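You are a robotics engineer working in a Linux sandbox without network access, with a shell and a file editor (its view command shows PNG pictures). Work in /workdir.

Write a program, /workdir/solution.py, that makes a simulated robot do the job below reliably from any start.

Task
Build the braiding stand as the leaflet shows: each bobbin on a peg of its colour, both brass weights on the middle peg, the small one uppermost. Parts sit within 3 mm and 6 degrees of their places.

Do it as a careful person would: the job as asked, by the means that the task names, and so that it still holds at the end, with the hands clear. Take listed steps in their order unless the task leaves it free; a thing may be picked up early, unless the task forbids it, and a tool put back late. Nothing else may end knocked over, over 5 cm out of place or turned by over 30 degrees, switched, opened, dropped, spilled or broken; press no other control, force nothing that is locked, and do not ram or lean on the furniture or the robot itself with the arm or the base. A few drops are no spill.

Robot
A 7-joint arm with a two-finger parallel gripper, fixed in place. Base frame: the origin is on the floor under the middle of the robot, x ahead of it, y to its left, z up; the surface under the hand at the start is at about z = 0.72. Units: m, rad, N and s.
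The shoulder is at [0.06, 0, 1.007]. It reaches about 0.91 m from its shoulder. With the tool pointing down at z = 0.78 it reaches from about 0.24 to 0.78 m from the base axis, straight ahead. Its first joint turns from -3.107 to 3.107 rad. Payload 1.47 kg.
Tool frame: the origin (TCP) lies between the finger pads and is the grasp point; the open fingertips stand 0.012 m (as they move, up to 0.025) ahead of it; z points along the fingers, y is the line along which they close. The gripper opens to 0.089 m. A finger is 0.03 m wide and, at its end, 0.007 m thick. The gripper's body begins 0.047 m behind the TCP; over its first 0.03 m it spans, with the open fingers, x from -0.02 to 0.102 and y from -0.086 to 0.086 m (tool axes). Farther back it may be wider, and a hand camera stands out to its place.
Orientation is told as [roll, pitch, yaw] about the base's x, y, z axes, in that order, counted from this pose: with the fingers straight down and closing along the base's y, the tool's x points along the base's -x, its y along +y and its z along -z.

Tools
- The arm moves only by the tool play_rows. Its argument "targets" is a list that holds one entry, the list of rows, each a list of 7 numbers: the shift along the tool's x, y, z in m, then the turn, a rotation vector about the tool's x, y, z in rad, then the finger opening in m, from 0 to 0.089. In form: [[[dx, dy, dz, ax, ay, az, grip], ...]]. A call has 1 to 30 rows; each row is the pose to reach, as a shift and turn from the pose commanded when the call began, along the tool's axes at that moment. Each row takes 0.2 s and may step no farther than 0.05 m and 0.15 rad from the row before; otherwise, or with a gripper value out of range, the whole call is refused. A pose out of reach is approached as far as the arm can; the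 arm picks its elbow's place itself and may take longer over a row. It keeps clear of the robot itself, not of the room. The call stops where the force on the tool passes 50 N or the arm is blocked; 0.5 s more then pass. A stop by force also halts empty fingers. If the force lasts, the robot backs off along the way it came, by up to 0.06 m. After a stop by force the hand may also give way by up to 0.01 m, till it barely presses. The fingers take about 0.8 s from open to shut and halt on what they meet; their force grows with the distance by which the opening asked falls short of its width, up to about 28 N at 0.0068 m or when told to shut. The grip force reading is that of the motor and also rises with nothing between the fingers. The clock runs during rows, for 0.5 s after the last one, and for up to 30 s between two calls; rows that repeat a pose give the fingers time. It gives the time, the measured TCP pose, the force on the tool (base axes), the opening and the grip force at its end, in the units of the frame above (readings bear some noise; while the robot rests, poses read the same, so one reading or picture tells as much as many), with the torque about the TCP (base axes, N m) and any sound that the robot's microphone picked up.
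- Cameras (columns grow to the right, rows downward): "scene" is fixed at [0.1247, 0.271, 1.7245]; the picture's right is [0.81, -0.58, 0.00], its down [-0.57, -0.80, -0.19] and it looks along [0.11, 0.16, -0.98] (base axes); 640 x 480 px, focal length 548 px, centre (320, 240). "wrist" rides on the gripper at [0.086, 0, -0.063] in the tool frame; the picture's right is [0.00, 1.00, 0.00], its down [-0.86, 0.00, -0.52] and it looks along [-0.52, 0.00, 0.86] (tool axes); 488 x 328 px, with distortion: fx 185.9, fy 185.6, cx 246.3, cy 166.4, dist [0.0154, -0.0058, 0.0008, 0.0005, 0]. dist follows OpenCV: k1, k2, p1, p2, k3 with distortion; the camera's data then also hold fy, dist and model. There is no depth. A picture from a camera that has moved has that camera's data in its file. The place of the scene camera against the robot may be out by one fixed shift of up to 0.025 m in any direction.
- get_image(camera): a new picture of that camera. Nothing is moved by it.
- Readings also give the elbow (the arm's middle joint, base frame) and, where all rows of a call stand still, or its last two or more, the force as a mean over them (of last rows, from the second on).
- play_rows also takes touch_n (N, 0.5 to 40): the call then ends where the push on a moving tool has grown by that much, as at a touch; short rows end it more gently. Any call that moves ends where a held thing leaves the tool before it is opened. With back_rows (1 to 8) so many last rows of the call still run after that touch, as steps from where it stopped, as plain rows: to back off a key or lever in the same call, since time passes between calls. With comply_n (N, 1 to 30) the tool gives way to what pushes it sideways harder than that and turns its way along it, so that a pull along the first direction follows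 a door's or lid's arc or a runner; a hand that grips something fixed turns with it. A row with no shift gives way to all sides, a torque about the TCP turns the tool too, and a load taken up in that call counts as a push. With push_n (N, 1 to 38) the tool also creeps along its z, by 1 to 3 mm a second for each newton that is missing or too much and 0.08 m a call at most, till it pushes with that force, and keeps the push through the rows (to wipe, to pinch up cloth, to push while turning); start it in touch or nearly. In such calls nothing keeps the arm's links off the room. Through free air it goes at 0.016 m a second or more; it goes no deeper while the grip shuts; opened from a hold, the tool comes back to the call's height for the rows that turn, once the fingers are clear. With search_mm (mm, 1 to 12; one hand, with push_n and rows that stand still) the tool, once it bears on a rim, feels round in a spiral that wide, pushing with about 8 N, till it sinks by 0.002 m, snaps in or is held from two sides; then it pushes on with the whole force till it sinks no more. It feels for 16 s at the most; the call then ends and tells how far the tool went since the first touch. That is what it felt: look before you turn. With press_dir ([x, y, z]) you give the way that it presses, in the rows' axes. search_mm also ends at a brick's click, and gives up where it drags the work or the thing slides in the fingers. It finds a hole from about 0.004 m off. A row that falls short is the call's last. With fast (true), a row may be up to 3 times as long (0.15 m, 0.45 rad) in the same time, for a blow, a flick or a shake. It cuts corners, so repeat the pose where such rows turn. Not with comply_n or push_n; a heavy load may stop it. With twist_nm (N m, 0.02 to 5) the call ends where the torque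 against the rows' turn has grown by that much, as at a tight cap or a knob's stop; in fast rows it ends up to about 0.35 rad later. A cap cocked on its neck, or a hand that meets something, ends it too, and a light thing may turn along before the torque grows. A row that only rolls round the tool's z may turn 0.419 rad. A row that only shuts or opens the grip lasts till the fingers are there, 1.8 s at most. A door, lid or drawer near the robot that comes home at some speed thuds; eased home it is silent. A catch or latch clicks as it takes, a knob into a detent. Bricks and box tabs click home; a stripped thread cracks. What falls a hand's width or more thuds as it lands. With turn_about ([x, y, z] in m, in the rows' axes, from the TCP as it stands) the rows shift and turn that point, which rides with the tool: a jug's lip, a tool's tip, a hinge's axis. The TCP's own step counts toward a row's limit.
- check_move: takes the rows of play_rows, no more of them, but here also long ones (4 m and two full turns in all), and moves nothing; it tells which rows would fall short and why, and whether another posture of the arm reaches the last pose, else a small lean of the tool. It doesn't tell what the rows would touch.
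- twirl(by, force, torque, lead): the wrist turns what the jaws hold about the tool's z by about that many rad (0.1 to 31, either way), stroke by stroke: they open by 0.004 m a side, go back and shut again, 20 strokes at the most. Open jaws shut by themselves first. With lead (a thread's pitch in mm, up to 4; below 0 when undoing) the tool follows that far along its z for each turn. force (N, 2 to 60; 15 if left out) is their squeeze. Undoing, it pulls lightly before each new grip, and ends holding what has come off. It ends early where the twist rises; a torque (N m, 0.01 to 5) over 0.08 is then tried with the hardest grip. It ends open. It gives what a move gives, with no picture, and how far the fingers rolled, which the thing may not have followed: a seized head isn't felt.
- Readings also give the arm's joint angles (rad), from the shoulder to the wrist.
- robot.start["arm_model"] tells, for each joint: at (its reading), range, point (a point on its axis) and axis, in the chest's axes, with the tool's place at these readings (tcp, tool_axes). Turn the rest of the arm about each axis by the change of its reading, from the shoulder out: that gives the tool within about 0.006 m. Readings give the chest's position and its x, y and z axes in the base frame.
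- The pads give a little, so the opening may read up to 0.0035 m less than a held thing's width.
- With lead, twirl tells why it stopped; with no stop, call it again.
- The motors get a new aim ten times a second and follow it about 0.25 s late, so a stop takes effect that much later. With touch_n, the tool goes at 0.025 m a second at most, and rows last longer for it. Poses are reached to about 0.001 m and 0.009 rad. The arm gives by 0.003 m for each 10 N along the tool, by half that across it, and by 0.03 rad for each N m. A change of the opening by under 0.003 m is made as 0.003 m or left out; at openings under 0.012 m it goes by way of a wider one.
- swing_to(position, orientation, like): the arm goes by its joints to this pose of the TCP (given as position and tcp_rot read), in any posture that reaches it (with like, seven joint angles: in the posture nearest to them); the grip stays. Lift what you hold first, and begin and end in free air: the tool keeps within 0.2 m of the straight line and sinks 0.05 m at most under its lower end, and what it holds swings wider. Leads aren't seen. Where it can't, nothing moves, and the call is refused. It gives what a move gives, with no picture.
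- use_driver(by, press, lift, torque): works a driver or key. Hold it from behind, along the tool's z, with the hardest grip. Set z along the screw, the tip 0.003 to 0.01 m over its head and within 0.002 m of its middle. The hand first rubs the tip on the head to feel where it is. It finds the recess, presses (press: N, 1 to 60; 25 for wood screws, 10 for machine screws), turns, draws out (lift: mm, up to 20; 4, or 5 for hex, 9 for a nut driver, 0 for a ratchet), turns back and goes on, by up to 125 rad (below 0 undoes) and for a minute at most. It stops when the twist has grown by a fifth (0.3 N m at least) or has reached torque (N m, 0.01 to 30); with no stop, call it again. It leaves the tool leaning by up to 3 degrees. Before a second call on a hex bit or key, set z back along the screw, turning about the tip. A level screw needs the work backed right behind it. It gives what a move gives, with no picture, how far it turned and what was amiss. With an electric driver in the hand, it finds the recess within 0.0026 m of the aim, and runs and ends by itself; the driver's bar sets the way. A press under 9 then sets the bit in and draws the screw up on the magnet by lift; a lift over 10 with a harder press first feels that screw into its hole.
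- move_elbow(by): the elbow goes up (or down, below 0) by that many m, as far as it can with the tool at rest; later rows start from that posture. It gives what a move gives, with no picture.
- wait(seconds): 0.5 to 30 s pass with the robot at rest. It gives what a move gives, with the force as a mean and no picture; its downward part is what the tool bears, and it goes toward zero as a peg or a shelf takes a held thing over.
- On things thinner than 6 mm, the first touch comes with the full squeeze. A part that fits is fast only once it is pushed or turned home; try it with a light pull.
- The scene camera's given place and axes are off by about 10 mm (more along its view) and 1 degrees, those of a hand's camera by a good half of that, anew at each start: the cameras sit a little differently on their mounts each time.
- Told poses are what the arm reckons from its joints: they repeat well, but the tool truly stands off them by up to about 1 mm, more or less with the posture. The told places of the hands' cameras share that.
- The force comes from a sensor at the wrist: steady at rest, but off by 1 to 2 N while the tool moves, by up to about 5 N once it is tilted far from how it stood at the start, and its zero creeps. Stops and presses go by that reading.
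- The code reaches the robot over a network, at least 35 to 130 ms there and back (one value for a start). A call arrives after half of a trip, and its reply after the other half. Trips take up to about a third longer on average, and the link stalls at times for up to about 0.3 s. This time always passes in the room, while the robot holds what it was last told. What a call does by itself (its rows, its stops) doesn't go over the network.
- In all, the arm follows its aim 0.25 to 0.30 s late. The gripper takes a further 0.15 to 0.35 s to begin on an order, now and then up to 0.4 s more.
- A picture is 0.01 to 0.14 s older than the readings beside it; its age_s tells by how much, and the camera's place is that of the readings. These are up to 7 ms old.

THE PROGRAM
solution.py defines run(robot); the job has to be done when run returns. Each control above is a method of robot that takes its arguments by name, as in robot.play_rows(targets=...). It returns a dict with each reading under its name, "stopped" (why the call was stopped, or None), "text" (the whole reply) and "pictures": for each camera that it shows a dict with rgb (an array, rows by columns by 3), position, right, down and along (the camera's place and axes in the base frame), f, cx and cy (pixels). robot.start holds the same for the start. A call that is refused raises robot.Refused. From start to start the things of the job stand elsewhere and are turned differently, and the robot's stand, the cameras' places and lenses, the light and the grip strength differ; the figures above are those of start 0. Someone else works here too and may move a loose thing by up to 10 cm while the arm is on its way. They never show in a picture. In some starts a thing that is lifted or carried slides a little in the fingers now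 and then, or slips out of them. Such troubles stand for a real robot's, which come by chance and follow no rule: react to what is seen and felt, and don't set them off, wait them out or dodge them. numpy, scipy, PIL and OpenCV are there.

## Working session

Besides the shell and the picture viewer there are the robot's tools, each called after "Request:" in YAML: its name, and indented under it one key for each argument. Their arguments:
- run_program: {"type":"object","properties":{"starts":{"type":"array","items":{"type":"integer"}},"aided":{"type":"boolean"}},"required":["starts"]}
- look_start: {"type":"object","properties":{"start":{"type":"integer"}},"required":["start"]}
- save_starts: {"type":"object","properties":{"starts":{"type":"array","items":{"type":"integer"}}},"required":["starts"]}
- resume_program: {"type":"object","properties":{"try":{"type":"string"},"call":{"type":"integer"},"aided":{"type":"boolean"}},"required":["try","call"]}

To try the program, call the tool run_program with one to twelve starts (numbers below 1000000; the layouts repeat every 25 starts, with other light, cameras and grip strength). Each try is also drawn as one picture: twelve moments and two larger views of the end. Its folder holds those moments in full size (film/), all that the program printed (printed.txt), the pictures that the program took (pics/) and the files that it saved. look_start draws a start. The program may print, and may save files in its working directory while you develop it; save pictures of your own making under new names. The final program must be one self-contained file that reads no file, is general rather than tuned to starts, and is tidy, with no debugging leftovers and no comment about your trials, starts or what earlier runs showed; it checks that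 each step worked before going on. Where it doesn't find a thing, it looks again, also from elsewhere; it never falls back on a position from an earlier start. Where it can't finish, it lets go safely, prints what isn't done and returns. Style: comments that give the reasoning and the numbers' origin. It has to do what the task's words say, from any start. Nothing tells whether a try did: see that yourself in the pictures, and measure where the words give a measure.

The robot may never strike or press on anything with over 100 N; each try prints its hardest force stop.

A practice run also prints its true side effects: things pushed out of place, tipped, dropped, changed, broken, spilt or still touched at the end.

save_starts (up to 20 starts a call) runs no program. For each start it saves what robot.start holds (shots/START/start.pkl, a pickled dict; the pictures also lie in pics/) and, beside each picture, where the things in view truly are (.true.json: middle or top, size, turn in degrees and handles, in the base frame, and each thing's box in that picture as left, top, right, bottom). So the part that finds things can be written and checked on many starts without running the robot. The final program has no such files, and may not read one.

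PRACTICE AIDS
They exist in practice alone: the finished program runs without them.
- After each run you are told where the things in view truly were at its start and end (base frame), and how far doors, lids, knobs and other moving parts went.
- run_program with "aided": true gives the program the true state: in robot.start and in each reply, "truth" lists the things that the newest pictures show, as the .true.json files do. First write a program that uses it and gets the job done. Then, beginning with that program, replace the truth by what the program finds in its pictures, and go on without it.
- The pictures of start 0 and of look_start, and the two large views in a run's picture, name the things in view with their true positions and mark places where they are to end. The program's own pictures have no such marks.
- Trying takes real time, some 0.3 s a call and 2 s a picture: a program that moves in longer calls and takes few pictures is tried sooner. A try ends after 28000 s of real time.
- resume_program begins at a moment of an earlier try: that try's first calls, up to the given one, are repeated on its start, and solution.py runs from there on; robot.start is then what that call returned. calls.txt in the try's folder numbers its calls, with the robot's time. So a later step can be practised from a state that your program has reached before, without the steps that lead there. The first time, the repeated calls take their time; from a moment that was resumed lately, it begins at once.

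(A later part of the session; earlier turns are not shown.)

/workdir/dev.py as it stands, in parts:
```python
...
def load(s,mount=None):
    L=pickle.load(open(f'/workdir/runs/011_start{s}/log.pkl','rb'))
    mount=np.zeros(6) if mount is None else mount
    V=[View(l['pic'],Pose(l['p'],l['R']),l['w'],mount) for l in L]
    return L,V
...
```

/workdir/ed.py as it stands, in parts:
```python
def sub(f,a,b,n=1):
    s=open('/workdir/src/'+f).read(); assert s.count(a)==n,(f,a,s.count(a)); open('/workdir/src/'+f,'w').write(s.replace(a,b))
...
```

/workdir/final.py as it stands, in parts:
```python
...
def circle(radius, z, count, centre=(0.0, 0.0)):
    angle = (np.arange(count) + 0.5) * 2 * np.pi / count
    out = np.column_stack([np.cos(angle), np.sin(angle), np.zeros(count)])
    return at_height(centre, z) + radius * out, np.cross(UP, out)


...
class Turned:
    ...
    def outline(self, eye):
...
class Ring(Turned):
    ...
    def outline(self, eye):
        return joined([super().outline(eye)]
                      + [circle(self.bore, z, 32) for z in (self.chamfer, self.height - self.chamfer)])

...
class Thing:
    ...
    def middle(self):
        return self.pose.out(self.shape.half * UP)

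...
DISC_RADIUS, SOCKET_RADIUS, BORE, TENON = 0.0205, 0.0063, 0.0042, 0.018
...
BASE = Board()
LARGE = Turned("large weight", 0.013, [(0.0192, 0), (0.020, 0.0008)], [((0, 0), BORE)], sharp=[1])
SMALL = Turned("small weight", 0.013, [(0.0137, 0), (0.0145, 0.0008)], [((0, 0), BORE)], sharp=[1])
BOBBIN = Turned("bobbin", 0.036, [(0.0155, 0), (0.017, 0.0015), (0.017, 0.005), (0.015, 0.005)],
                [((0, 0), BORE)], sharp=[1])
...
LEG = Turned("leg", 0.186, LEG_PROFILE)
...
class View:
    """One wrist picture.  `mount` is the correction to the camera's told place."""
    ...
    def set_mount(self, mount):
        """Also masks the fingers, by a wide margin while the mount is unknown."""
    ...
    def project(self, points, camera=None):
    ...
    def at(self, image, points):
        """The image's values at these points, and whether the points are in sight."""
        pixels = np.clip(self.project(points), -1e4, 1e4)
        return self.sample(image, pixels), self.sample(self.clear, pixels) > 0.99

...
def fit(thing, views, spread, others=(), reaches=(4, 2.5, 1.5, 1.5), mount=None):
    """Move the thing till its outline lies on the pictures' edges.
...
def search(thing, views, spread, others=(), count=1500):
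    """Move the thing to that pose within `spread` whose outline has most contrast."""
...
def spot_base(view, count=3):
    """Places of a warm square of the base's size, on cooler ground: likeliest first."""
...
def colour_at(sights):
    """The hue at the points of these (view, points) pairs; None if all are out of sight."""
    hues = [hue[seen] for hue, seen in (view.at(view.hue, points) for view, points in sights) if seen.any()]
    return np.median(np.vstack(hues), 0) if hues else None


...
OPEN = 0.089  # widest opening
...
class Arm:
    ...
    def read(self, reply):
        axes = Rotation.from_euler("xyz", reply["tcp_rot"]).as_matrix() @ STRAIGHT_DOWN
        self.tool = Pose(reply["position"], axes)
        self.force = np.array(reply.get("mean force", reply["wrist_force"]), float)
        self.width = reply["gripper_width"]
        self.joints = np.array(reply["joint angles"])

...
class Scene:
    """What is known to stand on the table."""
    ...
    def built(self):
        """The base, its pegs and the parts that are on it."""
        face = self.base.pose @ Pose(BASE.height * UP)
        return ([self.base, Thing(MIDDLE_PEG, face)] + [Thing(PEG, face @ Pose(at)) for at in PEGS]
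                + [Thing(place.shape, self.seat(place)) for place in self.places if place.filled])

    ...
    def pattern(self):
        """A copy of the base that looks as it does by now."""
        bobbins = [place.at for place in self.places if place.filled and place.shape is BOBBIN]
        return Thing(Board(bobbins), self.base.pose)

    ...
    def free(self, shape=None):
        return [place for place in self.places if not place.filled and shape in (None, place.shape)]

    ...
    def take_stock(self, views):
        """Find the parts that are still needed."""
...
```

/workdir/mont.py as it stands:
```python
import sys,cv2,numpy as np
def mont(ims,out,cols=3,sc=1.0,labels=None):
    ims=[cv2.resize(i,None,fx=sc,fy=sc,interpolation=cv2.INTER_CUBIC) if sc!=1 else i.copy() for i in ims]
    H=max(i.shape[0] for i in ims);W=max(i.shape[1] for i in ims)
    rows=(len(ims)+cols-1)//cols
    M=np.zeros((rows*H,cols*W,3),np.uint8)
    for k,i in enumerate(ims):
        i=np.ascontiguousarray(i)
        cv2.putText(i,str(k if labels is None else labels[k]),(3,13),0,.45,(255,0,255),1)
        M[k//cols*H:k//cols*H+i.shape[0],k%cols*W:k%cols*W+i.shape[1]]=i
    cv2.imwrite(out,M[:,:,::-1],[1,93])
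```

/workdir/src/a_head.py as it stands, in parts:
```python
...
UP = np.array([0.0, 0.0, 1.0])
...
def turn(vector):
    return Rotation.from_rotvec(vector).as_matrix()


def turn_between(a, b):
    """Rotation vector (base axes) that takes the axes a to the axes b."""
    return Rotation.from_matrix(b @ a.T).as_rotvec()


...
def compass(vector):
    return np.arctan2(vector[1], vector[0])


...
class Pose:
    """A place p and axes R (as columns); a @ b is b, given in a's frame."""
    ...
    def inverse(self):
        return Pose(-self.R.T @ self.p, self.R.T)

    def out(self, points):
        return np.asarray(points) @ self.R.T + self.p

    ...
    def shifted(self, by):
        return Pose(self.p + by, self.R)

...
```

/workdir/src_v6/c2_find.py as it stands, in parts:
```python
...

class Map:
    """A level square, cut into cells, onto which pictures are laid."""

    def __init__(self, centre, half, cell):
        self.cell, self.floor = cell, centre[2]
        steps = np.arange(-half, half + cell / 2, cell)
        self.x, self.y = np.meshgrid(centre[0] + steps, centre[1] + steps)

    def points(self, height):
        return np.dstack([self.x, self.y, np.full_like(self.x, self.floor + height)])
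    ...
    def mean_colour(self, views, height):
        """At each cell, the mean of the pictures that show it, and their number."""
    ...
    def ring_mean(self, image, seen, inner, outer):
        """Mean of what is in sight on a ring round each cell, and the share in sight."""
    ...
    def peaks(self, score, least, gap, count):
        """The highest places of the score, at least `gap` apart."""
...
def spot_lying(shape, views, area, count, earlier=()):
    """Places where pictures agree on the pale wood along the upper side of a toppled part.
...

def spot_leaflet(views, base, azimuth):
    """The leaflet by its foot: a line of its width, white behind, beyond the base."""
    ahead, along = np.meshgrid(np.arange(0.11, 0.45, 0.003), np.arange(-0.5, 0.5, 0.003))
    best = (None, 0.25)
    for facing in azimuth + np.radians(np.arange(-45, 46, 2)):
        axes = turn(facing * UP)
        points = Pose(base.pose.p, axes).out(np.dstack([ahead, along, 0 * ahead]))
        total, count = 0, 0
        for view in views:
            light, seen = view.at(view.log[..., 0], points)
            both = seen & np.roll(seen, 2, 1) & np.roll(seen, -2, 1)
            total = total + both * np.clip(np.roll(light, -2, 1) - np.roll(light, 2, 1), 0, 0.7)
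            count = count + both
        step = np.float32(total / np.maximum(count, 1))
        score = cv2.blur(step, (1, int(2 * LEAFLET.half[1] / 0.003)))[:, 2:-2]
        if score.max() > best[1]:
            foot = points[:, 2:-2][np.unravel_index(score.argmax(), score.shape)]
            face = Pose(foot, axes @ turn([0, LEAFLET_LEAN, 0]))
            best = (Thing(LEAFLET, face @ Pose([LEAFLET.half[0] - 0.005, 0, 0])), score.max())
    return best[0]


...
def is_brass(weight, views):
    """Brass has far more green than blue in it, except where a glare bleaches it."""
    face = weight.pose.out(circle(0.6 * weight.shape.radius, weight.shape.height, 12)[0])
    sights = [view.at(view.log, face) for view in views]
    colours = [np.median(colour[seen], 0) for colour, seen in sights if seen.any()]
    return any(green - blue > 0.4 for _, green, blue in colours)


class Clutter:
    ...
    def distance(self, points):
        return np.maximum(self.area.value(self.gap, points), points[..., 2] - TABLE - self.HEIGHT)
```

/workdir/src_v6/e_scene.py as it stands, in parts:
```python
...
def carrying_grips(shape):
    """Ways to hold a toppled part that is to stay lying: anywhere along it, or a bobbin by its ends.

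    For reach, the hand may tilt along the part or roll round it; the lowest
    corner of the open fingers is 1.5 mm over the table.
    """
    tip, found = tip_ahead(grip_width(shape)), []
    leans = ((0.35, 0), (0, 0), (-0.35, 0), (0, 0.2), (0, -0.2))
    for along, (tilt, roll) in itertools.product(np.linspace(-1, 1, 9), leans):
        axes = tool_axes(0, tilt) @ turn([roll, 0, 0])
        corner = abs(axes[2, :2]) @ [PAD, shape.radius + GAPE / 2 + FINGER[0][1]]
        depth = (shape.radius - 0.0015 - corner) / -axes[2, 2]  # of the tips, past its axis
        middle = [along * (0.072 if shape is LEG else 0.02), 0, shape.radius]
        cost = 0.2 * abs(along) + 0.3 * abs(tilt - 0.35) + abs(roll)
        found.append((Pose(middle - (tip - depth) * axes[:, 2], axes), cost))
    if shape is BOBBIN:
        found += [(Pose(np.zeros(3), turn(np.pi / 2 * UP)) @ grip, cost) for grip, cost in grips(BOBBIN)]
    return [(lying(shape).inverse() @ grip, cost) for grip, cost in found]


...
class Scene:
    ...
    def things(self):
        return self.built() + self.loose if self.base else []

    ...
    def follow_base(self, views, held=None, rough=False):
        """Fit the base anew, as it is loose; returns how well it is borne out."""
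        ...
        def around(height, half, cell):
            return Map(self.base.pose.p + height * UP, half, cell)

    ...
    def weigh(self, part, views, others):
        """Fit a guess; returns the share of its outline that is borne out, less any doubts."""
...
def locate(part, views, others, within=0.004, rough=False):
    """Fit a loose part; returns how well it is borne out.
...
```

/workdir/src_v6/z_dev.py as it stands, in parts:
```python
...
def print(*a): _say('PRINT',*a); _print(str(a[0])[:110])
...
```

```bash
cd /workdir && sed -n 260,500p src/f_job.py
```

```text
            raise Trouble(f"the {shape.name} has shifted in the fingers")
        self.held.pose = self.arm.tool.inverse() @ part.pose
        return part

    def fit_held_leg(self, expected, view):
        """A leg's sides fit at any slide: only its upper end and the opening tell how far it has slid."""
        by_shaft, found = self.arm.width > grip_width(LEG) - 0.004, []
        for slide in np.arange(-5, most_slide(LEG) / 0.004) * 0.004:
            leg = replace(expected, shape=NEAR_LEG, pose=expected.pose.shifted(-slide * UP))
            # The pads end 0.014 to 0.028 m under the TCP, by their tilt; past that, they close on the tenon.
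            over = leg.pose.into(self.arm.tool.p)[2] - (LEG.height - TENON)
            doubt = 0.12 * (slide != 0) + 4 * abs(slide) + (over > 0.028 if by_shaft else over < 0.014)
            share = fit(leg, [view], [0.002, 0.001, 0.002, 0.005, 0.015, 0])
            found.append((end_share(leg, view) - doubt, share, leg))
        return max(found, key=lambda entry: entry[0])[1:]

    def measure(self):
        """Fit base and held part in one picture, so that the camera's errors cancel."""
        view = self.look()
        part = self.measure_held(view)
        if self.scene.hides_base(view, part):
            return
        # What is left of the camera's error turns with the hand: from a new side, the base may seem 5 mm off.
        if all(self.scene.follow_base([view], part, rough) < 0.45 for rough in (False, True)):
            raise Trouble("the base is not where it was")
        if part.shape is TOP:
            self.scene.follow_legs(view, part)

    def nearest(self, seat):
        """The seat's pose that the held part reaches with the least turning."""
        now = self.in_hand()
        if self.held.shape is TOP:
            return max(alike(seat, TOP), key=lambda pose: pose.R[:, 0] @ now.R[:, 0])
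        return Pose(seat.p, turn(np.cross(now.R[:, 2], seat.R[:, 2])) @ now.R)

    def line_up(self, place):
        """Bring the held part 5 mm over its fit; returns its pose when home."""
        for _ in range(4):
            if place.shape is TOP:  # over its place, it hides the stand
                self.measure_held(self.look())
            else:
                self.measure()
            seat = self.nearest(self.scene.seat(place))
            hover = seat.shifted((place.lead + 0.005) * UP)
            near = np.linalg.norm(hover.p - self.in_hand().p) < 0.003
            self.arm.reach(hover @ self.held.pose.inverse(), still=2)
            if near:
                break
        return seat

    def put(self, place):
        arm, scene = self.arm, self.scene
        tool = self.way_in([scene.seat(place)], place.shape, self.held.pose.inverse())[1]
        tool = tool.shifted((place.lead + most_slide(place.shape) + 0.007) * UP)
        if place.shape is TOP:  # first look at the legs, past the top's rim
            self.go(tool.shifted(0.02 * UP + 0.13 * np.sign(self.held.pose.p[1]) * tool.R[:, 1]))
            self.measure()
        self.go(tool)
        self.unsure = place
        # A chamfer catches within 1.5 mm, so tries 2 mm apart leave no gap.
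        for aside in [np.zeros(3)] * 2 + [0.002 * level(k * np.pi / 3) for k in range(6)]:
            seat = self.line_up(place)
            if self.press_home(seat.shifted(aside), place.lead):
                break
            # It stands on the rim, which tells how far it has slid in the fingers.
            slid = self.in_hand().p[2] - seat.p[2] - place.lead
            if 0.0015 < abs(slid) < 0.015:
                self.held.pose = arm.tool.inverse() @ self.in_hand().shifted(-slid * UP)
            arm.shift((seat.p[2] + place.lead + 0.005 - self.in_hand().p[2]) * UP, step=0.005, still=1)
        else:
            raise Trouble(f"the {place.shape.name} doesn't go into its fit")
        self.release()
        view = self.look()
        if place.shape is not TOP:  # pressing may have nudged the base
            scene.follow_base([view], Thing(place.shape, seat))
            seat = scene.seat(place)
        if not scene.sits(place.shape, [view], seat):
            raise Trouble(f"the {place.shape.name} doesn't sit in its place")
        place.filled, self.unsure = True, None

    def press_home(self, seat, lead):
        """Lower the part into its fit.  A chamfer pushes it towards the middle: follow that push."""
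        arm = self.arm
        error = (seat.p - self.in_hand().p) * [1, 1, 0]
        if np.linalg.norm(error) > 0.0007:  # a row lands up to 1 mm off
            arm.shift(error, still=2)
        rest, was_in = arm.force, False
        for _ in range(7):
            # Far enough for a part that only seems to have slid.  7 N is well
            # over the sensor's error, and too little to drag the base far.
            foot = max(self.in_hand().p[2], (arm.tool @ self.grasp).p[2])
            arm.shift((seat.p[2] - 0.001 - foot) * UP, step=0.002, touch=7)
            self.check_hold()
            # A part that is well into its fit and still binds slides home once it is let go.
            left = self.in_hand().p[2] - seat.p[2]
            if left < 0.0015 or was_in:
                return True
            was_in = left < lead - 0.009
            arm.shift(-0.002 * UP, still=3)
            push = arm.force - rest
            aside = np.hypot(*push[:2])
            if aside > max(0.4, 0.15 * push[2]):
                arm.shift(0.0006 * push * [1, 1, 0] / aside + 0.002 * UP, still=1)
            elif push[2] > 1.2:
                break
        return was_in

    def release(self):
        self.held = None
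        self.arm.set_grip(max(self.arm.grip, self.arm.width + LET_GO))
        with suppress(OutOfReach):
            self.arm.shift(0.05 * UP, step=0.012, still=1)

    def set_down(self, tool):
        """Lower the held part till it touches, about at that tool pose, and let go."""
        height = most_slide(self.held.shape) + 0.01
        self.go(tool.shifted(height * UP))
        self.arm.shift(-(height + 0.015) * UP, step=0.003, touch=4)
        self.release()

    # ---- recovering

    def roll_clear(self, part):
        """Roll a toppled part away from what it rests against, under the shut fingertips."""
        arm, shape, (_, across, axis) = self.arm, part.shape, part.pose.R.T
        tight = self.scene.crowding([part.pose.shifted(k * across) for k in (-0.015, 0.015)], part_balls(shape), part)
        away = across if tight[1] < tight[0] else -across
        arm.shift(0.025 * UP)
        arm.set_grip(0)
        edge = [-np.sign(arm.tool.R[2, 0]) * PAD, 0, tip_ahead(0)]  # the fingertips' lowest
        along = np.clip((arm.tool.out(edge) - part.middle()) @ axis, -0.35 * shape.height, 0.35 * shape.height)
        crest = part.middle() + along * axis + shape.radius * UP
        # The part rolls half as far as the tips move, and has to stay under them.
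        for rolled in (0, 0.007, 0.014):
            over = crest + (rolled - 0.002) * away + 0.008 * UP
            if arm.reach(arm.tool.shifted(over - arm.tool.out(edge)), touch=6):
                break
            arm.shift(-0.014 * UP, step=0.002, touch=3)
            arm.shift(-0.002 * UP)
            arm.shift(0.014 * away, step=0.003)
            arm.shift(0.012 * UP, step=0.004)
        arm.shift(0.025 * UP)

    def set_out(self, part):
        """Make a toppled part fit to be taken to its place; returns it as it is left."""
        righting, carrying = (self.best_grip(part, ways(part.shape))[0] for ways in (righting_grips, carrying_grips))
        if righting > carrying + 0.3:  # it is hemmed in
            part = self.move(part, upright=False)
        if part.shape is BOBBIN:  # held from the side, it has no room among the others; a leg has
            part = self.move(part, upright=True)
        return part

    def move(self, part, upright):
        """Bring a toppled part to a free spot of the table, on its end or still lying."""
        scene, shape = self.scene, part.shape
        others = [thing for thing in scene.things() if thing is not part]
        spots = [Pose(point) for point in scene.vacated + [at_height(part.middle(), TABLE)]
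                 if min(other.distance(point + 0.01 * UP) for other in others) > 0.035]
        if not spots:
            raise Trouble(f"there is no room to set the {shape.name} down")
        poses = [pose if upright else pose @ lying(shape) for spot in spots for pose in alike(spot, shape)]
        if upright:
            self.pick(part, righting_grips(shape), spots)
            later = 0.0
        else:
            self.pick(part, carrying_grips(shape))
            later = [self.best_grip(Thing(shape, pose), righting_grips(shape))[0] for pose in poses]
        tools = [pose @ self.held.pose.inverse() for pose in poses]
        best = np.argmin(self.costs(tools, self.balls()) + later)
        self.set_down(tools[best])
        scene.loose.append(replace(part, pose=poses[best]))
        return scene.loose[-1]

    def put_back(self):
        """Take the held part back to where it came from; a leg goes into its hole in the block."""
        arm = self.arm
        arm.rise_to(arm.tool.p[2] + 0.03)
        if self.held.shape is not LEG or self.source.lies():
            return self.set_down(self.source.pose @ self.held.pose.inverse())
        self.go((self.source.pose @ self.held.pose.inverse()).shifted((TENON + most_slide(LEG) + 0.01) * UP))
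        self.measure_held(self.look())
        seat = self.nearest(self.source.pose)
        arm.reach(seat.shifted((TENON + 0.005) * UP) @ self.held.pose.inverse(), still=2)
        self.press_home(seat, TENON)
        return self.release()

    def empty_hand(self):
        """A part that is still held goes back, or else straight down till it touches something."""
        arm = self.arm
        if self.held and arm.width > 0.005:
            with suppress(Trouble, self.robot.Refused):
                return self.put_back()
        if self.held and arm.width > 0.005:
            with suppress(Trouble):
                arm.shift((TABLE + 0.02 - arm.tool.p[2]) * UP, step=0.004, touch=4)
        return self.release()

    # ---- the whole

    def build(self):
        scene, setbacks, known = self.scene, 0, False
        while scene.free() and setbacks < PATIENCE:
            try:
                if not known:
                    if setbacks:
                        self.empty_hand()
                    self.survey()
                    known = True
                    continue
                part = self.next_part()
                if part.lies():
                    part = self.set_out(part)
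                place = self.place_for(part)
                self.pick(part, (righting_grips if part.lies() else grips)(part.shape), [scene.seat(place)])
                self.put(place)
                setbacks, self.snags = 0, []
            except (Trouble, self.robot.Refused) as trouble:
                print(f"Looking again: {trouble}")
                self.snags.append(self.arm.tool)
                setbacks, known = setbacks + 1, False

    def withdraw(self):
        """Leave the hand empty and clear of the stand, and say what is left to do."""
        if self.scene.free():
            with suppress(Trouble, self.robot.Refused):
                self.empty_hand()
        with suppress(Trouble, self.robot.Refused):
            self.arm.rise_to(HIGH)
        left = Counter(place.shape.name for place in self.scene.free())
        if left:
            print("Not fitted: " + ", ".join(f"{count} x {name}" for name, count in left.items()))
        else:
            print("The stand is built.")


def run(robot):
    job = Job(robot)
    try:
        job.build()
    finally:
        job.withdraw()
```

```bash
cd /workdir && cat chk.py && cat build.sh && cat ed.py && cat src/z_inject.py && cat src/z_dev.py && cat mkresume.py && ls runs/036_start144 runs/036_start144/pics | head -60 && cat runs/036_start144/printed.txt | head -30
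```

```text
# measure the finished parts of final runs from their own pictures: python chk.py 030
from dev import *
import glob,json
from PIL import Image
s0=pickle.load(open('runs/028_start92/log.pkl','rb'))[0]
v0=View(s0['pic'],Pose(s0['p'],s0['R']),s0['w'],np.zeros(6)); CAM=v0.told.inverse()@v0.tool
def view(f,w,m):
    p=json.load(open(f[:-3]+'json')); p['rgb']=np.asarray(Image.open(f).convert('RGB'))
    v=View(p,v0.tool,w,m); v.tool=v.told@CAM; v.set_mount(m); return v
for d in sorted(glob.glob(f'runs/{sys.argv[1]}_*')):
    fs=sorted(glob.glob(d+'/pics/*_wrist.png'))[1:]; m=np.zeros(6); sc=Scene()
    V=[view(f,OPEN,m) for f in fs[:11]]
    for v in V:
        ok=False
        for b in spot_base(v):
            sc.base=b
            if fit(sc.pattern(),[v],[.01,.01,.01,0,0,.1],sc.built()[1:],(5,3,2))>.55: ok=True; break
        if ok: break
    fit(sc.base,V[:10],[.02,.02,0,0,0,.1],sc.built(),(9,7,5,3,2,1.5,1.5),m)
    bob=sc.free(BOBBIN)
    for p in bob: p.colour=colour_at((v,sc.base.pose.out(circle(.7*DISC_RADIUS,BASE.height,12,p.at)[0])) for v in V[:10])
    for p in sc.places[:10]: p.filled=True
    W=[view(f,.025,m) for f in fs[-29:-3]]
    sc.follow_base(W); out=[]; parts=[]
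    for p in sc.places[:10]:
        t=Thing(p.shape,sc.seat(p)); oth=[o for o in sc.built() if np.linalg.norm(o.pose.p-t.pose.p)>1e-6 or o.shape is not t.shape]
        s=fit(t,W,[.003,.003,.006,0,0,0],oth); e=(t.pose.p-sc.seat(p).p)*1e3; out.append((s,np.hypot(*e[:2]),e[2])); parts.append(t)
    hue=[angle_between(p.colour,c) if (c:=thread_colour(t,W,parts)) is not None else -1 for p,t in zip(bob,parts[2:])]
    o=np.array(out); print(d[-3:],'large %.2f xy %.1f z %+.1f | small %.2f xy %.1f z %+.1f |'%(*o[0],*o[1]),'bobbins min share %.2f xy %.1f |z| %.1f'%(o[2:,0].min(),o[2:,1].max(),abs(o[2:,2]).max()),'hue off %.2f'%max(hue),'unseen',hue.count(-1))
cd /workdir/src; cat a_head.py b_shapes.py c_view.py c2_find.py d_arm.py e_scene.py f_job.py > ../final.py
if [ "$1" = final ]; then cp ../final.py ../solution.py; else cat ../final.py z_dev.py > ../solution.py; fi
cd ..; python -c "import solution"
if [ "$1" = inject ]; then cat src/z_inject.py >> solution.py; fi
if [ "$1" = slide ]; then cat src/z_slide.py >> solution.py; fi
def sub(f,a,b,n=1):
    s=open('/workdir/src/'+f).read(); assert s.count(a)==n,(f,a,s.count(a)); open('/workdir/src/'+f,'w').write(s.replace(a,b))
def between(f,a,b,new):
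    s=open('/workdir/src/'+f).read(); i=s.index(a); j=s.index(b,i); open('/workdir/src/'+f,'w').write(s[:i]+new+s[j:])

# ---- dev fault injection
PATIENCE=5
_rng=np.random.default_rng(); _done=set(); _drop=[None]
_play=Arm.play
def _play2(s,poses,touch=None):
    if _drop[0] and len(poses)>8:
        k=int(len(poses)*_drop[0]); _drop[0]=None
        _play(s,poses[:k]); s.set_grip(s.width+.02); _play(s,[s.aim]*3); s.set_grip(0); raise Trouble('INJECTED drop')
    return _play(s,poses,touch)
Arm.play=_play2
_put=Job.put
def _put2(s,place):
    n=sum(p.filled for p in s.scene.places)
    if n in INJECT and n not in _done: _done.add(n); _drop[0]=_rng.uniform(*INJECT[n])
    _put(s,place)
    if n==DRAG:
        a=s.arm; b=s.scene.base.pose.p; az=a.azimuth(b); R=tool_axes(az+1.0,.2); a.grip=.045
        s.go(Pose(at_height(b,.84),R)); a.reach(Pose(at_height(b,.778),R)); a.set_grip(0)
        a.play(a.line(a.aim,Pose(a.aim.p-.035*level(az),turn(.15*UP)@a.aim.R),.004)); a.set_grip(.045); a.rise_to(.88)
Job.put=_put2
INJECT={4:(.7,.9),11:(.2,.7),14:(.3,.9)}; DRAG=7
PATIENCE=7
INJECT={2:(.1,.9),9:(.1,.9),10:(.05,.9),13:(.05,.9),14:(.1,.9)}; DRAG=-1


# ---- dev logging tail
import pickle as _pk, traceback as _tb, sys as _sys
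_LOG=[]; _TXT=[]; _S={}
def _say(*a): _TXT.append('%6.1f '%_S.get('t',0)+' '.join(str(x) for x in a))
def _mm(v): return np.round(np.asarray(v)*1e3,1).tolist()
class _Proxy:
    def __init__(s,r): s._r=r; s.start=r.start; s.Refused=r.Refused; s.n=0
    def __getattr__(s,n):
        f=getattr(s._r,n)
        def g(**k):
            d=f(**k); s.n+=1; _S['t']=d.get('time',_S.get('t',0))
            who='<'.join(x.name for x in reversed(_tb.extract_stack()[-6:-1]) if not x.name.startswith('_') and x.name not in('play','g','go','run','build','<listcomp>'))
            if n=='get_image':
                j=_S['job']; _S['truth']=d.get('truth')
                _LOG.append(dict(tag=who,pic=d['pictures']['wrist'],p=j.arm.tool.p,R=j.arm.tool.R,w=j.arm.width,truth=d.get('truth'),mount=j.mount.copy(),call=s.n,
                  held=j.held and (j.held.shape.name,j.held.pose.p,j.held.pose.R),base=j.scene.base and (j.scene.base.pose.p,j.scene.base.pose.R),filled=[p.filled for p in j.scene.places],loose=[(t.shape.name,t.pose.p,t.pose.R) for t in j.scene.loose]))
                _say('#%d PIC %d'%(s.n,len(_LOG)-1),who)
                if j.held and d.get('truth'):
                    nm={'large weight':'large','small weight':'small','leg':' leg'}.get(j.held.shape.name,j.held.shape.name); c=j.in_hand().out(UP*j.held.shape.height/2)
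                    ts=[t for t in d['truth'] if nm in t['name']]
                    if ts: t=min(ts,key=lambda t:np.linalg.norm(t['centre']-c)); _say('     true held - believed',_mm(t['centre']-c),'tilt',t['tilt'],t['name'])
            elif 'position' in d:
                _say('#%d'%s.n,n if n!='play_rows' else len(k['targets'][0]),who,_mm(d['position']),'F',np.round(d.get('mean force',d['wrist_force']),1).tolist(),'w',round(d['gripper_width']*1e3,1),('q '+str(np.round(d['joint angles'],1).tolist())) if 'travel' in who or n!='play_rows' else 'q6 %.2f'%d['joint angles'][5],*[str(v)[:80] for kk,v in d.items() if kk.startswith('out of')],('STOP '+d['stopped'][:70]) if d['stopped'] else '',[v for kk,v in d.items() if 'sound' in kk] or '')
            return d
        return g
_fit=fit
def fit(thing,views,*a,**k):
    p=thing.pose; r=_fit(thing,views,*a,**k); who=_sys._getframe(1).f_code.co_name
    if len(views)==1 or thing.shape.name=="base": _say('     fit',thing.shape.name,who,round(r,2),'moved',_mm(thing.pose.p-p.p),'turn',_mm(turn_between(p.R,thing.pose.R)))
    return r
_ts=Scene.take_stock
def _take(s,*a,**k):
    r=_ts(s,*a,**k); _say('STOCK',[(t.shape.name[:3]+'L'*int(t.lies()),*np.round(t.middle(),3).tolist()[:2+int(t.lies())]) for t in s.loose]); return r
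Scene.take_stock=_take
_pick=Job.pick
def _pk2(s,part,*a): _say('==== PICK',part.shape.name,_mm(part.pose.p),'r',round(s.arm.radius(part.pose.p),2)); return _pick(s,part,*a)
Job.pick=_pk2
_ph=Job.press_home
def _ph2(s,seat,*a):
    _say('  == PRESS seat',_mm(seat.p),'tilt',round(np.pi-s.arm.tool.lean(),2),'twist',round(wrap(heading_of(s.arm.tool.R)-s.arm.azimuth(s.arm.tool.p)),2)); n=s.robot.n
    r=_ph(s,seat,*a); _say('  == HOME',r,s.held.shape.name,'calls',s.robot.n-n,'off',_mm(s.in_hand().p-seat.p)); return r
Job.press_home=_ph2
_mh=Job.measure_held
def _mh2(s,*a):
    h=s.held.pose; r=_mh(s,*a); d=h.inverse()@s.held.pose; _say('     held change',_mm(d.out(s.held.pivot)-s.held.pivot),_mm(Rotation.from_matrix(d.R).as_rotvec())); return r
Job.measure_held=_mh2
import time as _time
_T0=_time.time()
_init=Job.__init__
def _init2(s,r): _init(s,r); _S['job']=s
Job.__init__=_init2
_print=print
def print(*a): _say('PRINT',*a); _print(str(a[0])[:110])
_run=run
def run(robot):
    try: _run(_Proxy(robot))
    except Exception: _say(_tb.format_exc()); _print(_tb.format_exc()[-600:])
    finally:
        _say('REAL',round(_time.time()-_T0),'CPU',round(_time.process_time()))
        open('dev.txt','w').write('\n'.join(_TXT)+'\n'); _pk.dump(_LOG,open('log.pkl','wb'))
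# usage: mkresume.py run pic  -> appends a tail that restores the job's state at that picture
import sys,pickle,glob
run,pic=sys.argv[1],int(sys.argv[2])
L=pickle.load(open(f'runs/{run}/log.pkl','rb')); print('call',L[pic]['call'],L[pic]['tag'])
open('solution.py','a').write(f'''
PATIENCE=4
_i3=Job.__init__
def _init3(s,r):
    _i3(s,r); L=_pk.load(open('/workdir/runs/{run}/log.pkl','rb')); l=L[{pic}]
    s.mount[:]=l['mount']; sc=s.scene; sc.base=Thing(BASE,Pose(*l['base']))
    first=[x for x in L[:14] if 'survey' in x['tag'] and 'find_base' not in x['tag']]
    sc.first_views=[View(x['pic'],Pose(x['p'],x['R']),x['w'],s.mount) for x in first]
    b0=Pose(*L[13]['base'])
    for p,f in zip(sc.places,l['filled']):
        p.filled=f
        if p.shape is BOBBIN: p.colour=colour_at((v,b0.out(circle(.7*DISC_RADIUS,BASE.height,12,p.at)[0])) for v in sc.first_views)
    sc.vacated=[at_height(p,TABLE) for n,p,R in L[13]['loose'] if n not in('leg','top') and not any(apart(p,q)<.02 for _,q,_ in l['loose'])]
    sc.feet=[p for n,p,R in L[13]['loose'] if n=='leg']
Job.__init__=_init3
''')
runs/036_start144:
calls.txt
film
film.png
pics
printed.txt
solution.py

runs/036_start144/pics:
000_scene.json
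000_scene.png
000_wrist.json
000_wrist.png
004_wrist.json
004_wrist.png
007_wrist.json
007_wrist.png
009_wrist.json
009_wrist.png
012_wrist.json
012_wrist.png
014_wrist.json
014_wrist.png
017_wrist.json
017_wrist.png
019_wrist.json
019_wrist.png
022_wrist.json
022_wrist.png
025_wrist.json
025_wrist.png
028_wrist.json
028_wrist.png
031_wrist.json
031_wrist.png
034_wrist.json
034_wrist.png
039_wrist.json
039_wrist.png
042_wrist.json
042_wrist.png
049_wrist.json
049_wrist.png
052_wrist.json
052_wrist.png
055_wrist.json
055_wrist.png
064_wrist.json
064_wrist.png
066_wrist.json
066_wrist.png
069_wrist.json
069_wrist.png
071_wrist.json
071_wrist.png
073_wrist.json
073_wrist.png
076_wrist.json
076_wrist.png
078_wrist.json
Looking again: stopped in row 9: the held thing left the tool
Looking again: no small weight is in sight
Looking again: no small weight is in sight
Looking again: no small weight is in sight
Looking again: no small weight is in sight
Looking again: no small weight is in sight
Looking again: no small weight is in sight
Looking again: no small weight is in sight
Looking again: no small weight is in sight
Looking again: no small weight is in sight
Looking again: no small weight is in sight
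Looking again: no small weight is in sight
Not fitted: 1 x small weight, 8 x bobbin, 4 x leg, 1 x top
```

```bash
cd /workdir && cat dev.py show.py && sed -n 1,75p runs/036_start144/calls.txt | cut -c1-150
```

```text
import pickle,time,sys
from mont import mont
exec(''.join(open(f'/workdir/src/{n}.py').read() for n in ('a_head','b_shapes','c_view','c2_find','d_arm','e_scene','f_job')))
STARTS=(1,2,4,13,18,31,44,45)
def load(s,mount=None):
    L=pickle.load(open(f'/workdir/runs/011_start{s}/log.pkl','rb'))
    mount=np.zeros(6) if mount is None else mount
    V=[View(l['pic'],Pose(l['p'],l['R']),l['w'],mount) for l in L]
    return L,V
def tru(l,name): return [t for t in l['truth'] if name in t['name']]
def draw(v,things,others=(),sc=3,crop=None,edges=None):
    im=v.rgb*(.6+.4*v.clear[...,None]); im=cv2.resize(np.clip(im,0,255).astype(np.uint8),None,fx=sc,fy=sc,interpolation=cv2.INTER_CUBIC)
    allp=[]
    for t in things:
        p,tg=v.outline(t,others)
        if not len(p): continue
        uv=v.project(t.pose.out(p)); allp.append(uv)
        for q in uv: cv2.circle(im,tuple(((q+.5)*sc-.5).round().astype(int)),1,(255,0,255),-1)
        if edges:
            e,n,f=v.edges(t.pose.out(p),tg@t.pose.R.T,edges)
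            for q in e[f]: cv2.circle(im,tuple(((q+.5)*sc-.5).round().astype(int)),1,(0,255,255),-1)
    if crop and allp:
        a=np.vstack(allp); c=(a.min(0)+a.max(0))/2*sc; h=crop*sc//2
        im=cv2.getRectSubPix(im,(2*h,2*h),tuple(map(float,c.round()+.5)))
    return im
from dev import *
SH={s.name:s for s in (LARGE,SMALL,BOBBIN,LEG,TOP)}
def loadrun(r):
    import glob
    d=glob.glob(f'/workdir/runs/{r}*')[0]; L=pickle.load(open(d+'/log.pkl','rb')); m=L[-1]['mount']
    return L,[View(l['pic'],Pose(l['p'],l['R']),l['w'],m) for l in L]
def scene_of(l):
    sc=Scene(); sc.base=Thing(BASE,Pose(*l['base']))
    for p,f in zip(sc.places,l['filled']): p.filled=f
    sc.loose=[Thing(SH[n],Pose(p,R)) for n,p,R in l['loose']]
    return sc
def held_of(l): return Thing(SH[l['held'][0]],Pose(l['p'],l['R'])@Pose(*l['held'][1:]))
if __name__=='__main__':
    L,V=loadrun(sys.argv[1]); idx=[int(a) for a in sys.argv[3:]]; sc=float(sys.argv[2])
    mont([L[i]['pic']['rgb'] for i in idx],'v/a.jpg',3 if sc<1.3 else 2,sc,idx)
1 6.8 s play_rows
2 8.3 s play_rows
3 8.4 s get_image
4 13.6 s play_rows
5 13.7 s get_image
6 17.2 s play_rows
7 17.4 s get_image
8 20.9 s play_rows
9 21.0 s get_image
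10 23.8 s play_rows
11 23.9 s get_image
12 27.2 s play_rows
13 27.4 s get_image
14 30.7 s play_rows
15 30.8 s get_image
16 34.9 s play_rows
17 35.1 s get_image
18 40.2 s play_rows
19 40.4 s get_image
20 45.3 s play_rows
21 45.4 s get_image
22 79.0 s play_rows
23 79.1 s get_image
24 80.0 s play_rows
25 82.7 s play_rows
26 82.9 s get_image
27 84.9 s play_rows
28 86.4 s play_rows
29 89.7 s play_rows
30 89.9 s get_image
31 91.3 s play_rows
32 91.5 s get_image
33 93.0 s play_rows
34 94.2 s play_rows
35 98.7 s play_rows
36 100.2 s play_rows
37 102.2 s play_rows
38 102.3 s get_image
39 107.8 s play_rows
40 107.9 s get_image
41 108.8 s play_rows
42 111.5 s play_rows
43 111.6 s get_image
44 113.2 s play_rows
45 114.7 s play_rows
46 117.0 s play_rows
47 118.3 s play_rows
48 120.2 s play_rows
49 125.1 s play_rows
50 125.2 s get_image
51 128.6 s play_rows
52 128.7 s get_image
53 132.2 s play_rows
54 132.3 s get_image
55 135.0 s play_rows
56 135.2 s get_image
57 138.5 s play_rows
58 138.6 s get_image
59 141.9 s play_rows
60 142.1 s get_image
61 146.2 s play_rows
62 146.3 s get_image
63 151.5 s play_rows
64 151.6 s get_image
65 156.7 s play_rows
66 156.9 s get_image
67 181.2 s play_rows
68 181.4 s get_image
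69 184.8 s play_rows
70 184.9 s get_image
71 188.4 s play_rows
72 188.5 s get_image
73 221.8 s play_rows
74 222.0 s get_image
75 226.5 s play_rows
```

```bash
cd /workdir && cat > t60.py <<'E'
from dev import *
import glob,json
from PIL import Image
s0=pickle.load(open('runs/028_start92/log.pkl','rb'))[0]
v0=View(s0['pic'],Pose(s0['p'],s0['R']),s0['w'],np.zeros(6)); CAM=v0.told.inverse()@v0.tool
def view(f,w,m):
    p=json.load(open(f[:-3]+'json')); p['rgb']=np.asarray(Image.open(f).convert('RGB'))
    v=View(p,v0.tool,w,m); v.tool=v.told@CAM; v.set_mount(m); return v
def setup(d):
    fs=sorted(glob.glob(d+'/pics/*_wrist.png'))[1:]; m=np.zeros(6); sc=Scene()
    V=[view(f,OPEN,m) for f in fs[:11]]
    for k,v in enumerate(V):
        ok=False
        for b in spot_base(v):
            sc.base=b
            if fit(sc.pattern(),[v],[.01,.01,.01,0,0,.1],sc.built()[1:],(5,3,2))>.55: ok=True; break
        if ok: break
    V=[view(f,OPEN,m) for f in fs[k+1:k+10]]
    fit(sc.base,V,[.02,.02,0,0,0,.1],sc.built(),(9,7,5,3,2,1.5,1.5),m)
    for p in sc.free(BOBBIN): p.colour=colour_at((v,sc.base.pose.out(circle(.7*DISC_RADIUS,BASE.height,12,p.at)[0])) for v in V)
    return fs,m,sc,V
if __name__=='__main__':
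    fs,m,sc,V=setup('runs/036_start144')
    sc.take_stock(V); print([(t.shape.name,t.middle().round(3)) for t in sc.loose[-2:]], sc.base.pose.p)
    print([f[-13:-10] for f in fs[:40]])
    W=[view(f,OPEN,m) for f in fs[17:33]]
    ims=[]
    for v in W:
        c=v.project(np.array([.369,.133,.735]))
        ims.append(cv2.resize(cv2.getRectSubPix(v.rgb.astype(np.uint8),(60,60),tuple(map(float,np.clip(c,0,487)))),None,fx=4,fy=4,interpolation=cv2.INTER_CUBIC))
    mont(ims,'v/a.jpg',6,1,list(range(16)))
E
python t60.py
```

```text
[('large weight', array([ 0.309, -0.144,  0.727])), ('small weight', array([0.403, 0.119, 0.727]))] [ 0.47864806 -0.02470255  0.72      ]
['004', '007', '009', '012', '014', '017', '019', '022', '025', '028', '031', '034', '039', '042', '049', '052', '055', '064', '066', '069', '071', '073', '076', '078', '081', '083', '086', '088', '090', '093', '095', '097', '100', '106', '108', '111', '113', '115', '117', '120']
```

View /workdir/v/a.jpg

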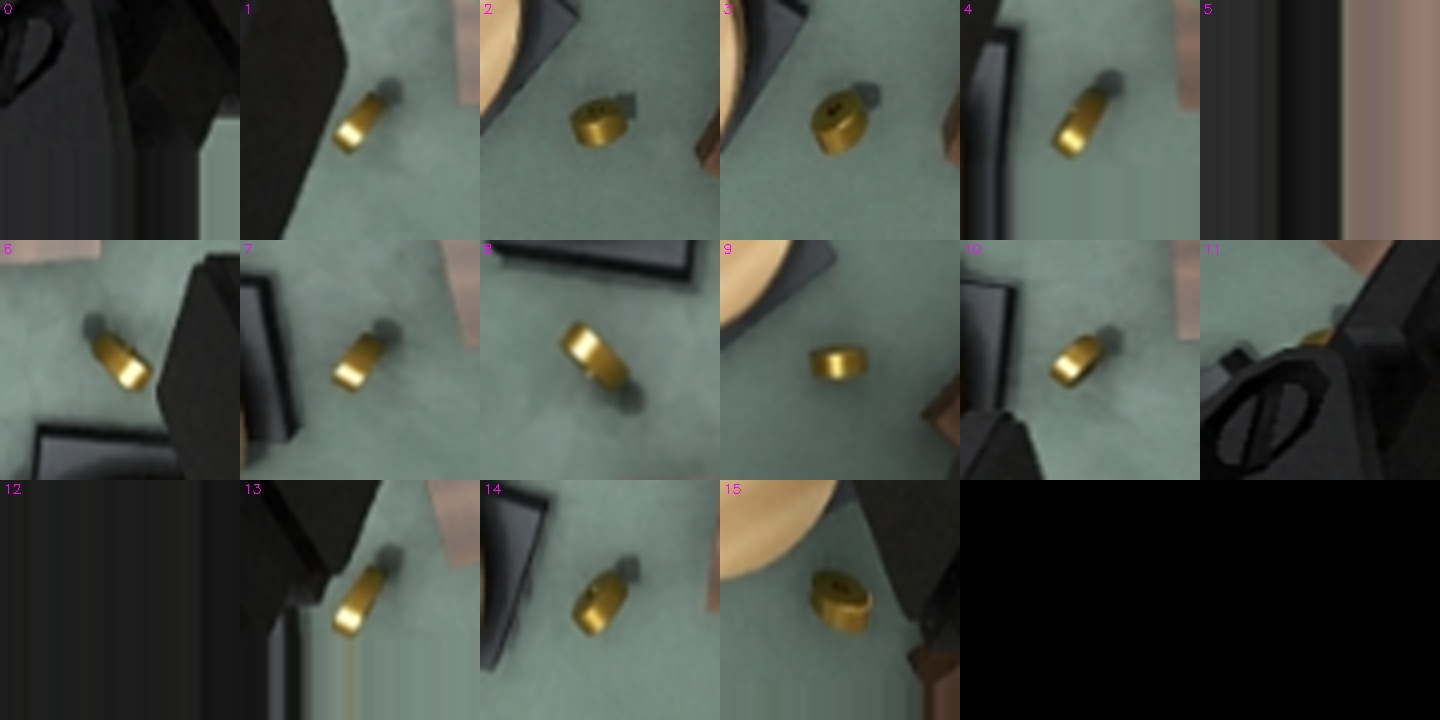

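```bash
cd /workdir && cp -r src src_v7 && cat > e1.py <<'E'
from ed import *
sub('c2_find.py','''def spot_leaflet(views, base, azimuth):''','''def spot_tilted(shape, views, area, count):
    """A weight that leans or stands on its rim: at each spot of brass, the pose that is brass in all pictures."""
    colour, sights = area.mean_colour(views, 0.8 * shape.radius)
    core, round_it = (area.ring_mean(colour[..., 1] - colour[..., 2], sights > 1, *radii)[0]
                      for radii in ((0, 0.006), (shape.radius + 0.002, shape.radius + 0.007)))
    poses = []
    for lean, yaw, x, y in itertools.product(np.radians(range(15, 91, 15)), np.radians(range(0, 360, 15)),
                                             *[(-0.002, 0, 0.002)] * 2):
        height = shape.radius * np.sin(lean) + shape.half[2] * np.cos(lean)
        poses.append(Pose([x, y, height], turn(yaw * UP) @ turn([0, lean, 0])) @ Pose(-shape.half * UP))
    rims = np.vstack([circle(shape.radius, z, 12)[0] for z in (0, shape.height)])
    rims, found = np.array([pose.out(rims) for pose in poses]), []
    for point in area.peaks(core - round_it, BRASS, 0.03, count):
        score = sum((np.clip(hue[..., 1] - hue[..., 2], 0, 2 * BRASS) * seen).sum(1)
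                    for hue, seen in (view.at(view.hue, rims + point) for view in views))
        found.append(Thing(shape, poses[score.argmax()].shifted(point), pivot=shape.half * UP))
        fit(found[-1], views, [0.001, 0.002, 0.002, 0.1, 0.05, 0])
    return found


def spot_leaflet(views, base, azimuth):''')
sub('c2_find.py','''    return any(green - blue > 0.4 for''','''    return any(green - blue > BRASS for''')
sub('c2_find.py','''    """Brass has far more green than blue in it, except where a glare bleaches it."""''','''    """Whether any picture shows its face as brass; in some, a glare bleaches it."""''')
sub('c2_find.py','''
class Map:''','''
BRASS = 0.4  # brass has at least this much more green than blue in it; the table has under 0.1


class Map:''')
sub('e_scene.py','''                if shape is BOBBIN:
                    yield spot_lying(BOBBIN, views, around(height, half, 0.002), count)''','''                if shape is BOBBIN:
                    yield spot_lying(BOBBIN, views, around(height, half, 0.002), count)
            for height, half in ((0, 0.54), (BASE.height, 0.11)) * (shape is not BOBBIN):
                yield spot_tilted(shape, views, around(height, half, 0.002), 12)''')
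sub('e_scene.py','''    if part.shape is BOBBIN:
        search(part, views, [0, 0.012''','''    if part.shape is not LEG:
        search(part, views, [0, 0.012''')
E
python e1.py; cat > t61.py <<'E'
from t60 import *
fs,m,sc,V=setup('runs/036_start144')
sc.take_stock(V); sc.first_views=V
W=[view(f,OPEN,m) for f in fs[17:26]]
sc.places[0].filled=True; print(sc.follow_base(W))
sc.take_stock(W); print([(t.shape.name,t.middle().round(4),round(t.pose.lean(),2),round(np.degrees(compass(t.pose.R[:,2])))) for t in sc.loose[-2:]])
sc.loose=[t for t in sc.loose if t.shape is not SMALL]
for shape in (SMALL,LARGE):
  for h,half in ((0,.54),(.024,.11)):
    t0=time.time(); G=spot_tilted(shape,W,Map(sc.base.pose.p+h*UP,half,.002),12); print(shape.name,h,len(G),round(time.time()-t0,1))
    for t in G:
        inside=not all(o.distance(t.middle())>.003 for o in sc.things())
        print('  ',t.middle().round(4),round(t.pose.lean(),2),round(np.degrees(compass(t.pose.R[:,2]))),'inside'*inside,round(locate(replace(t),W,sc.things(),rough=True),2),round(sc.weigh(t,W,sc.things()),2))
E
python t61.py
```

```text
0.9352159468438538
[('bobbin', array([ 0.6201, -0.3311,  0.738 ]), 0.0, -144), ('bobbin', array([ 0.5977, -0.1722,  0.738 ]), 0.0, 129)]
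small weight 0 7 0.6
   [ 0.4027 -0.5558  0.7361] 0.68 -131  0.41 0.37
   [0.3681 0.1335 0.7346] 0.86 -122  0.33 0.33
   [ 0.5163 -0.5518  0.7343] 1.69 169  0.53 0.0
   [ 0.6171 -0.3224  0.7374] 1.58 -82 inside 0.47 0.0
   [ 0.4478 -0.0917  0.7357] 1.53 97 inside 0.33 0.33
   [ 0.4251 -0.1746  0.741 ] 1.52 -110 inside 0.58 0.0
   [ 0.4853 -0.026   0.7478] 1.06 174 inside 0.33 0.33
small weight 0.024 3 0.2
   [ 0.4776 -0.0203  0.7549] 0.12 -81 inside 0.34 0.34
   [ 0.4587 -0.1075  0.7563] 1.73 132  0.35 0.35
   [ 0.519  -0.1044  0.7529] 1.62 143  0.19 0.19
large weight 0 10 0.8
   [ 0.3952 -0.558   0.7438] 1.3 -45  0.23 0.0
   [0.3713 0.1285 0.7334] 1.51 -136  0.6 0.6
   [ 0.4782 -0.0263  0.7484] 1.03 75 inside 0.48 0.48
   [ 0.5123 -0.5493  0.7359] 0.29 -129  0.26 0.22
   [ 0.448  -0.103   0.7409] 1.27 157 inside 0.28 0.28
   [ 0.6174 -0.3289  0.7391] 1.19 2 inside 0.4 0.4
   [ 0.5093 -0.1012  0.7413] 1.21 -103 inside 0.25 0.25
   [ 0.4292 -0.1836  0.7437] 1.75 1 inside 0.33 0.33
   [0.4053 0.3194 0.7376] 0.71 34 inside 0.22 0.22
   [0.2777 0.0106 0.7416] 0.61 174 inside 0.2 0.0
large weight 0.024 3 0.2
   [ 0.4784 -0.0253  0.7631] 1.53 41 inside 0.3 0.3
   [ 0.4551 -0.1085  0.7662] 1.33 -107  0.23 0.23
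   [ 0.5167 -0.1003  0.7623] 1.25 0  0.32 0.32
```

```bash
cd /workdir && cat > t62.py <<'E'
from t60 import *
d='runs/036_start145'
fs,m,sc,V=setup(d)
print([f[-13:-10] for f in fs[:45]]); print(open(d+'/printed.txt').read())
print('base',sc.base.pose.p,compass(sc.base.pose.R[:,0]))
b0=sc.base.pose
for f in fs[10:48]:
    v=view(f,.034,m); sc.base.pose=b0; b=sc.pattern()
    s=fit(b,[v],np.array([.012,.012,0,0,0,.08]),sc.things()[1:],(7,5,4,2.5,1.5,1.5))
    print(f[-13:-10],round(s,2),len(v.outline(b)[0]),((b.pose.p-b0.p)*1e3).round(1),round(turn_between(b0.R,b.pose.R)[2],3),v.tool.p.round(3),round(np.pi-v.tool.lean(),2))
E
python t62.py
```

```text
['004', '006', '009', '011', '014', '016', '019', '021', '024', '026', '029', '032', '038', '040', '050', '053', '056', '061', '063', '083', '086', '089', '095', '097', '106', '108', '112', '116', '118', '127', '133', '135', '137', '140', '142', '144', '147', '149', '152', '155', '160', '162', '168', '170', '174']
Looking again: the base is not where it was
The stand is built.

base [0.44804655 0.03838701 0.72      ] 1.5531011191928177
029 0.62 176 [-1.  -0.5  0. ] -0.001 [0.46  0.237 0.805] 0.4
032 0.65 51 [-1.5 -0.3  0. ] 0.001 [0.461 0.237 0.749] 0.4
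038 0.91 287 [-0.3  0.6  0. ] 0.0 [0.443 0.042 0.823] 0.4
040 0.64 281 [-0.3  0.8  0. ] 0.0 [0.444 0.043 0.809] 0.4
050 0.91 289 [-0.3  0.6  0. ] 0.0 [0.443 0.042 0.823] 0.4
053 0.83 122 [ 0.9 -1.1  0. ] -0.002 [ 0.283 -0.082  0.806] 0.4
056 0.54 59 [ 0.9 -1.2  0. ] -0.006 [ 0.284 -0.085  0.75 ] 0.4
061 0.93 290 [-0.4 -1.1  0. ] 0.0 [0.443 0.034 0.823] 0.39
063 0.78 281 [-0.6 -1.   0. ] 0.001 [0.443 0.032 0.809] 0.4
083 0.96 293 [-0.4 -0.8  0. ] 0.0 [0.443 0.033 0.845] 0.4
086 0.0 0 [0. 0. 0.] 0.0 [ 0.597 -0.165  0.803] 0.39
089 0.0 0 [0. 0. 0.] 0.0 [ 0.596 -0.161  0.75 ] 0.4
095 0.81 238 [ 0.2 -1.4  0. ] -0.002 [0.418 0.115 0.84 ] 0.41
097 0.67 194 [ 0.4 -1.4  0. ] -0.001 [0.419 0.113 0.8  ] 0.41
106 0.88 227 [ 0.2 -1.4  0. ] -0.002 [0.418 0.113 0.824] 0.41
108 0.97 80 [-1.3  0.1 -0. ] -0.001 [ 0.61  -0.041  0.803] 0.25
112 0.0 10 [0. 0. 0.] 0.0 [ 0.607 -0.041  0.748] 0.25
116 0.64 294 [-0.6 -1.   0. ] 0.001 [0.482 0.114 0.838] 0.25
118 0.43 270 [-0.8 -1.1  0. ] 0.0 [0.479 0.115 0.798] 0.25
127 0.77 194 [ 0.  -0.2 -0. ] -0.001 [ 0.455 -0.218  1.03 ] 0.54
133 0.95 220 [ 0.2 -0.4  0. ] -0.0 [0.508 0.043 1.03 ] 0.54
135 0.69 248 [ 0.7 -0.7  0. ] -0.0 [0.405 0.288 1.031] 0.54
137 0.28 75 [ 1.   1.7 -0. ] 0.018 [0.556 0.302 1.03 ] 0.54
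140 0.94 160 [ 0.1 -0.2  0. ] -0.001 [0.637 0.056 1.03 ] 0.54
142 0.38 53 [ 2.7 -1.8 -0. ] -0.032 [ 0.603 -0.201  1.03 ] 0.54
144 0.89 327 [-0.   0.1  0. ] 0.0 [0.444 0.068 0.99 ] 0.45
147 0.92 352 [-0.1 -0.3  0. ] 0.001 [0.417 0.034 0.99 ] 0.01
149 0.86 328 [0.1 0.1 0. ] -0.0 [0.45  0.007 0.991] 0.44
152 0.98 53 [-1.5  0.5 -0. ] -0.006 [ 0.609 -0.042  0.804] 0.25
155 0.0 3 [0. 0. 0.] 0.0 [ 0.607 -0.04   0.75 ] 0.25
160 0.74 240 [-0.6 -1.4  0. ] 0.0 [0.481 0.117 0.838] 0.25
162 0.6 206 [-0.6 -1.6  0. ] -0.002 [0.48  0.115 0.797] 0.24
168 0.87 237 [-0.7 -1.2  0. ] -0.002 [0.48  0.115 0.822] 0.24
170 0.0 0 [0. 0. 0.] 0.0 [ 0.509 -0.296  0.805] 0.4
174 0.0 0 [0. 0. 0.] 0.0 [ 0.511 -0.294  0.751] 0.4
178 0.74 260 [-0.7 -0.2  0. ] -0.001 [0.524 0.066 0.84 ] 0.4
180 0.55 225 [-1.  -0.1  0. ] -0.002 [0.525 0.068 0.799] 0.4
189 0.71 250 [-0.9 -0.2  0. ] -0.002 [0.524 0.068 0.825] 0.4
```

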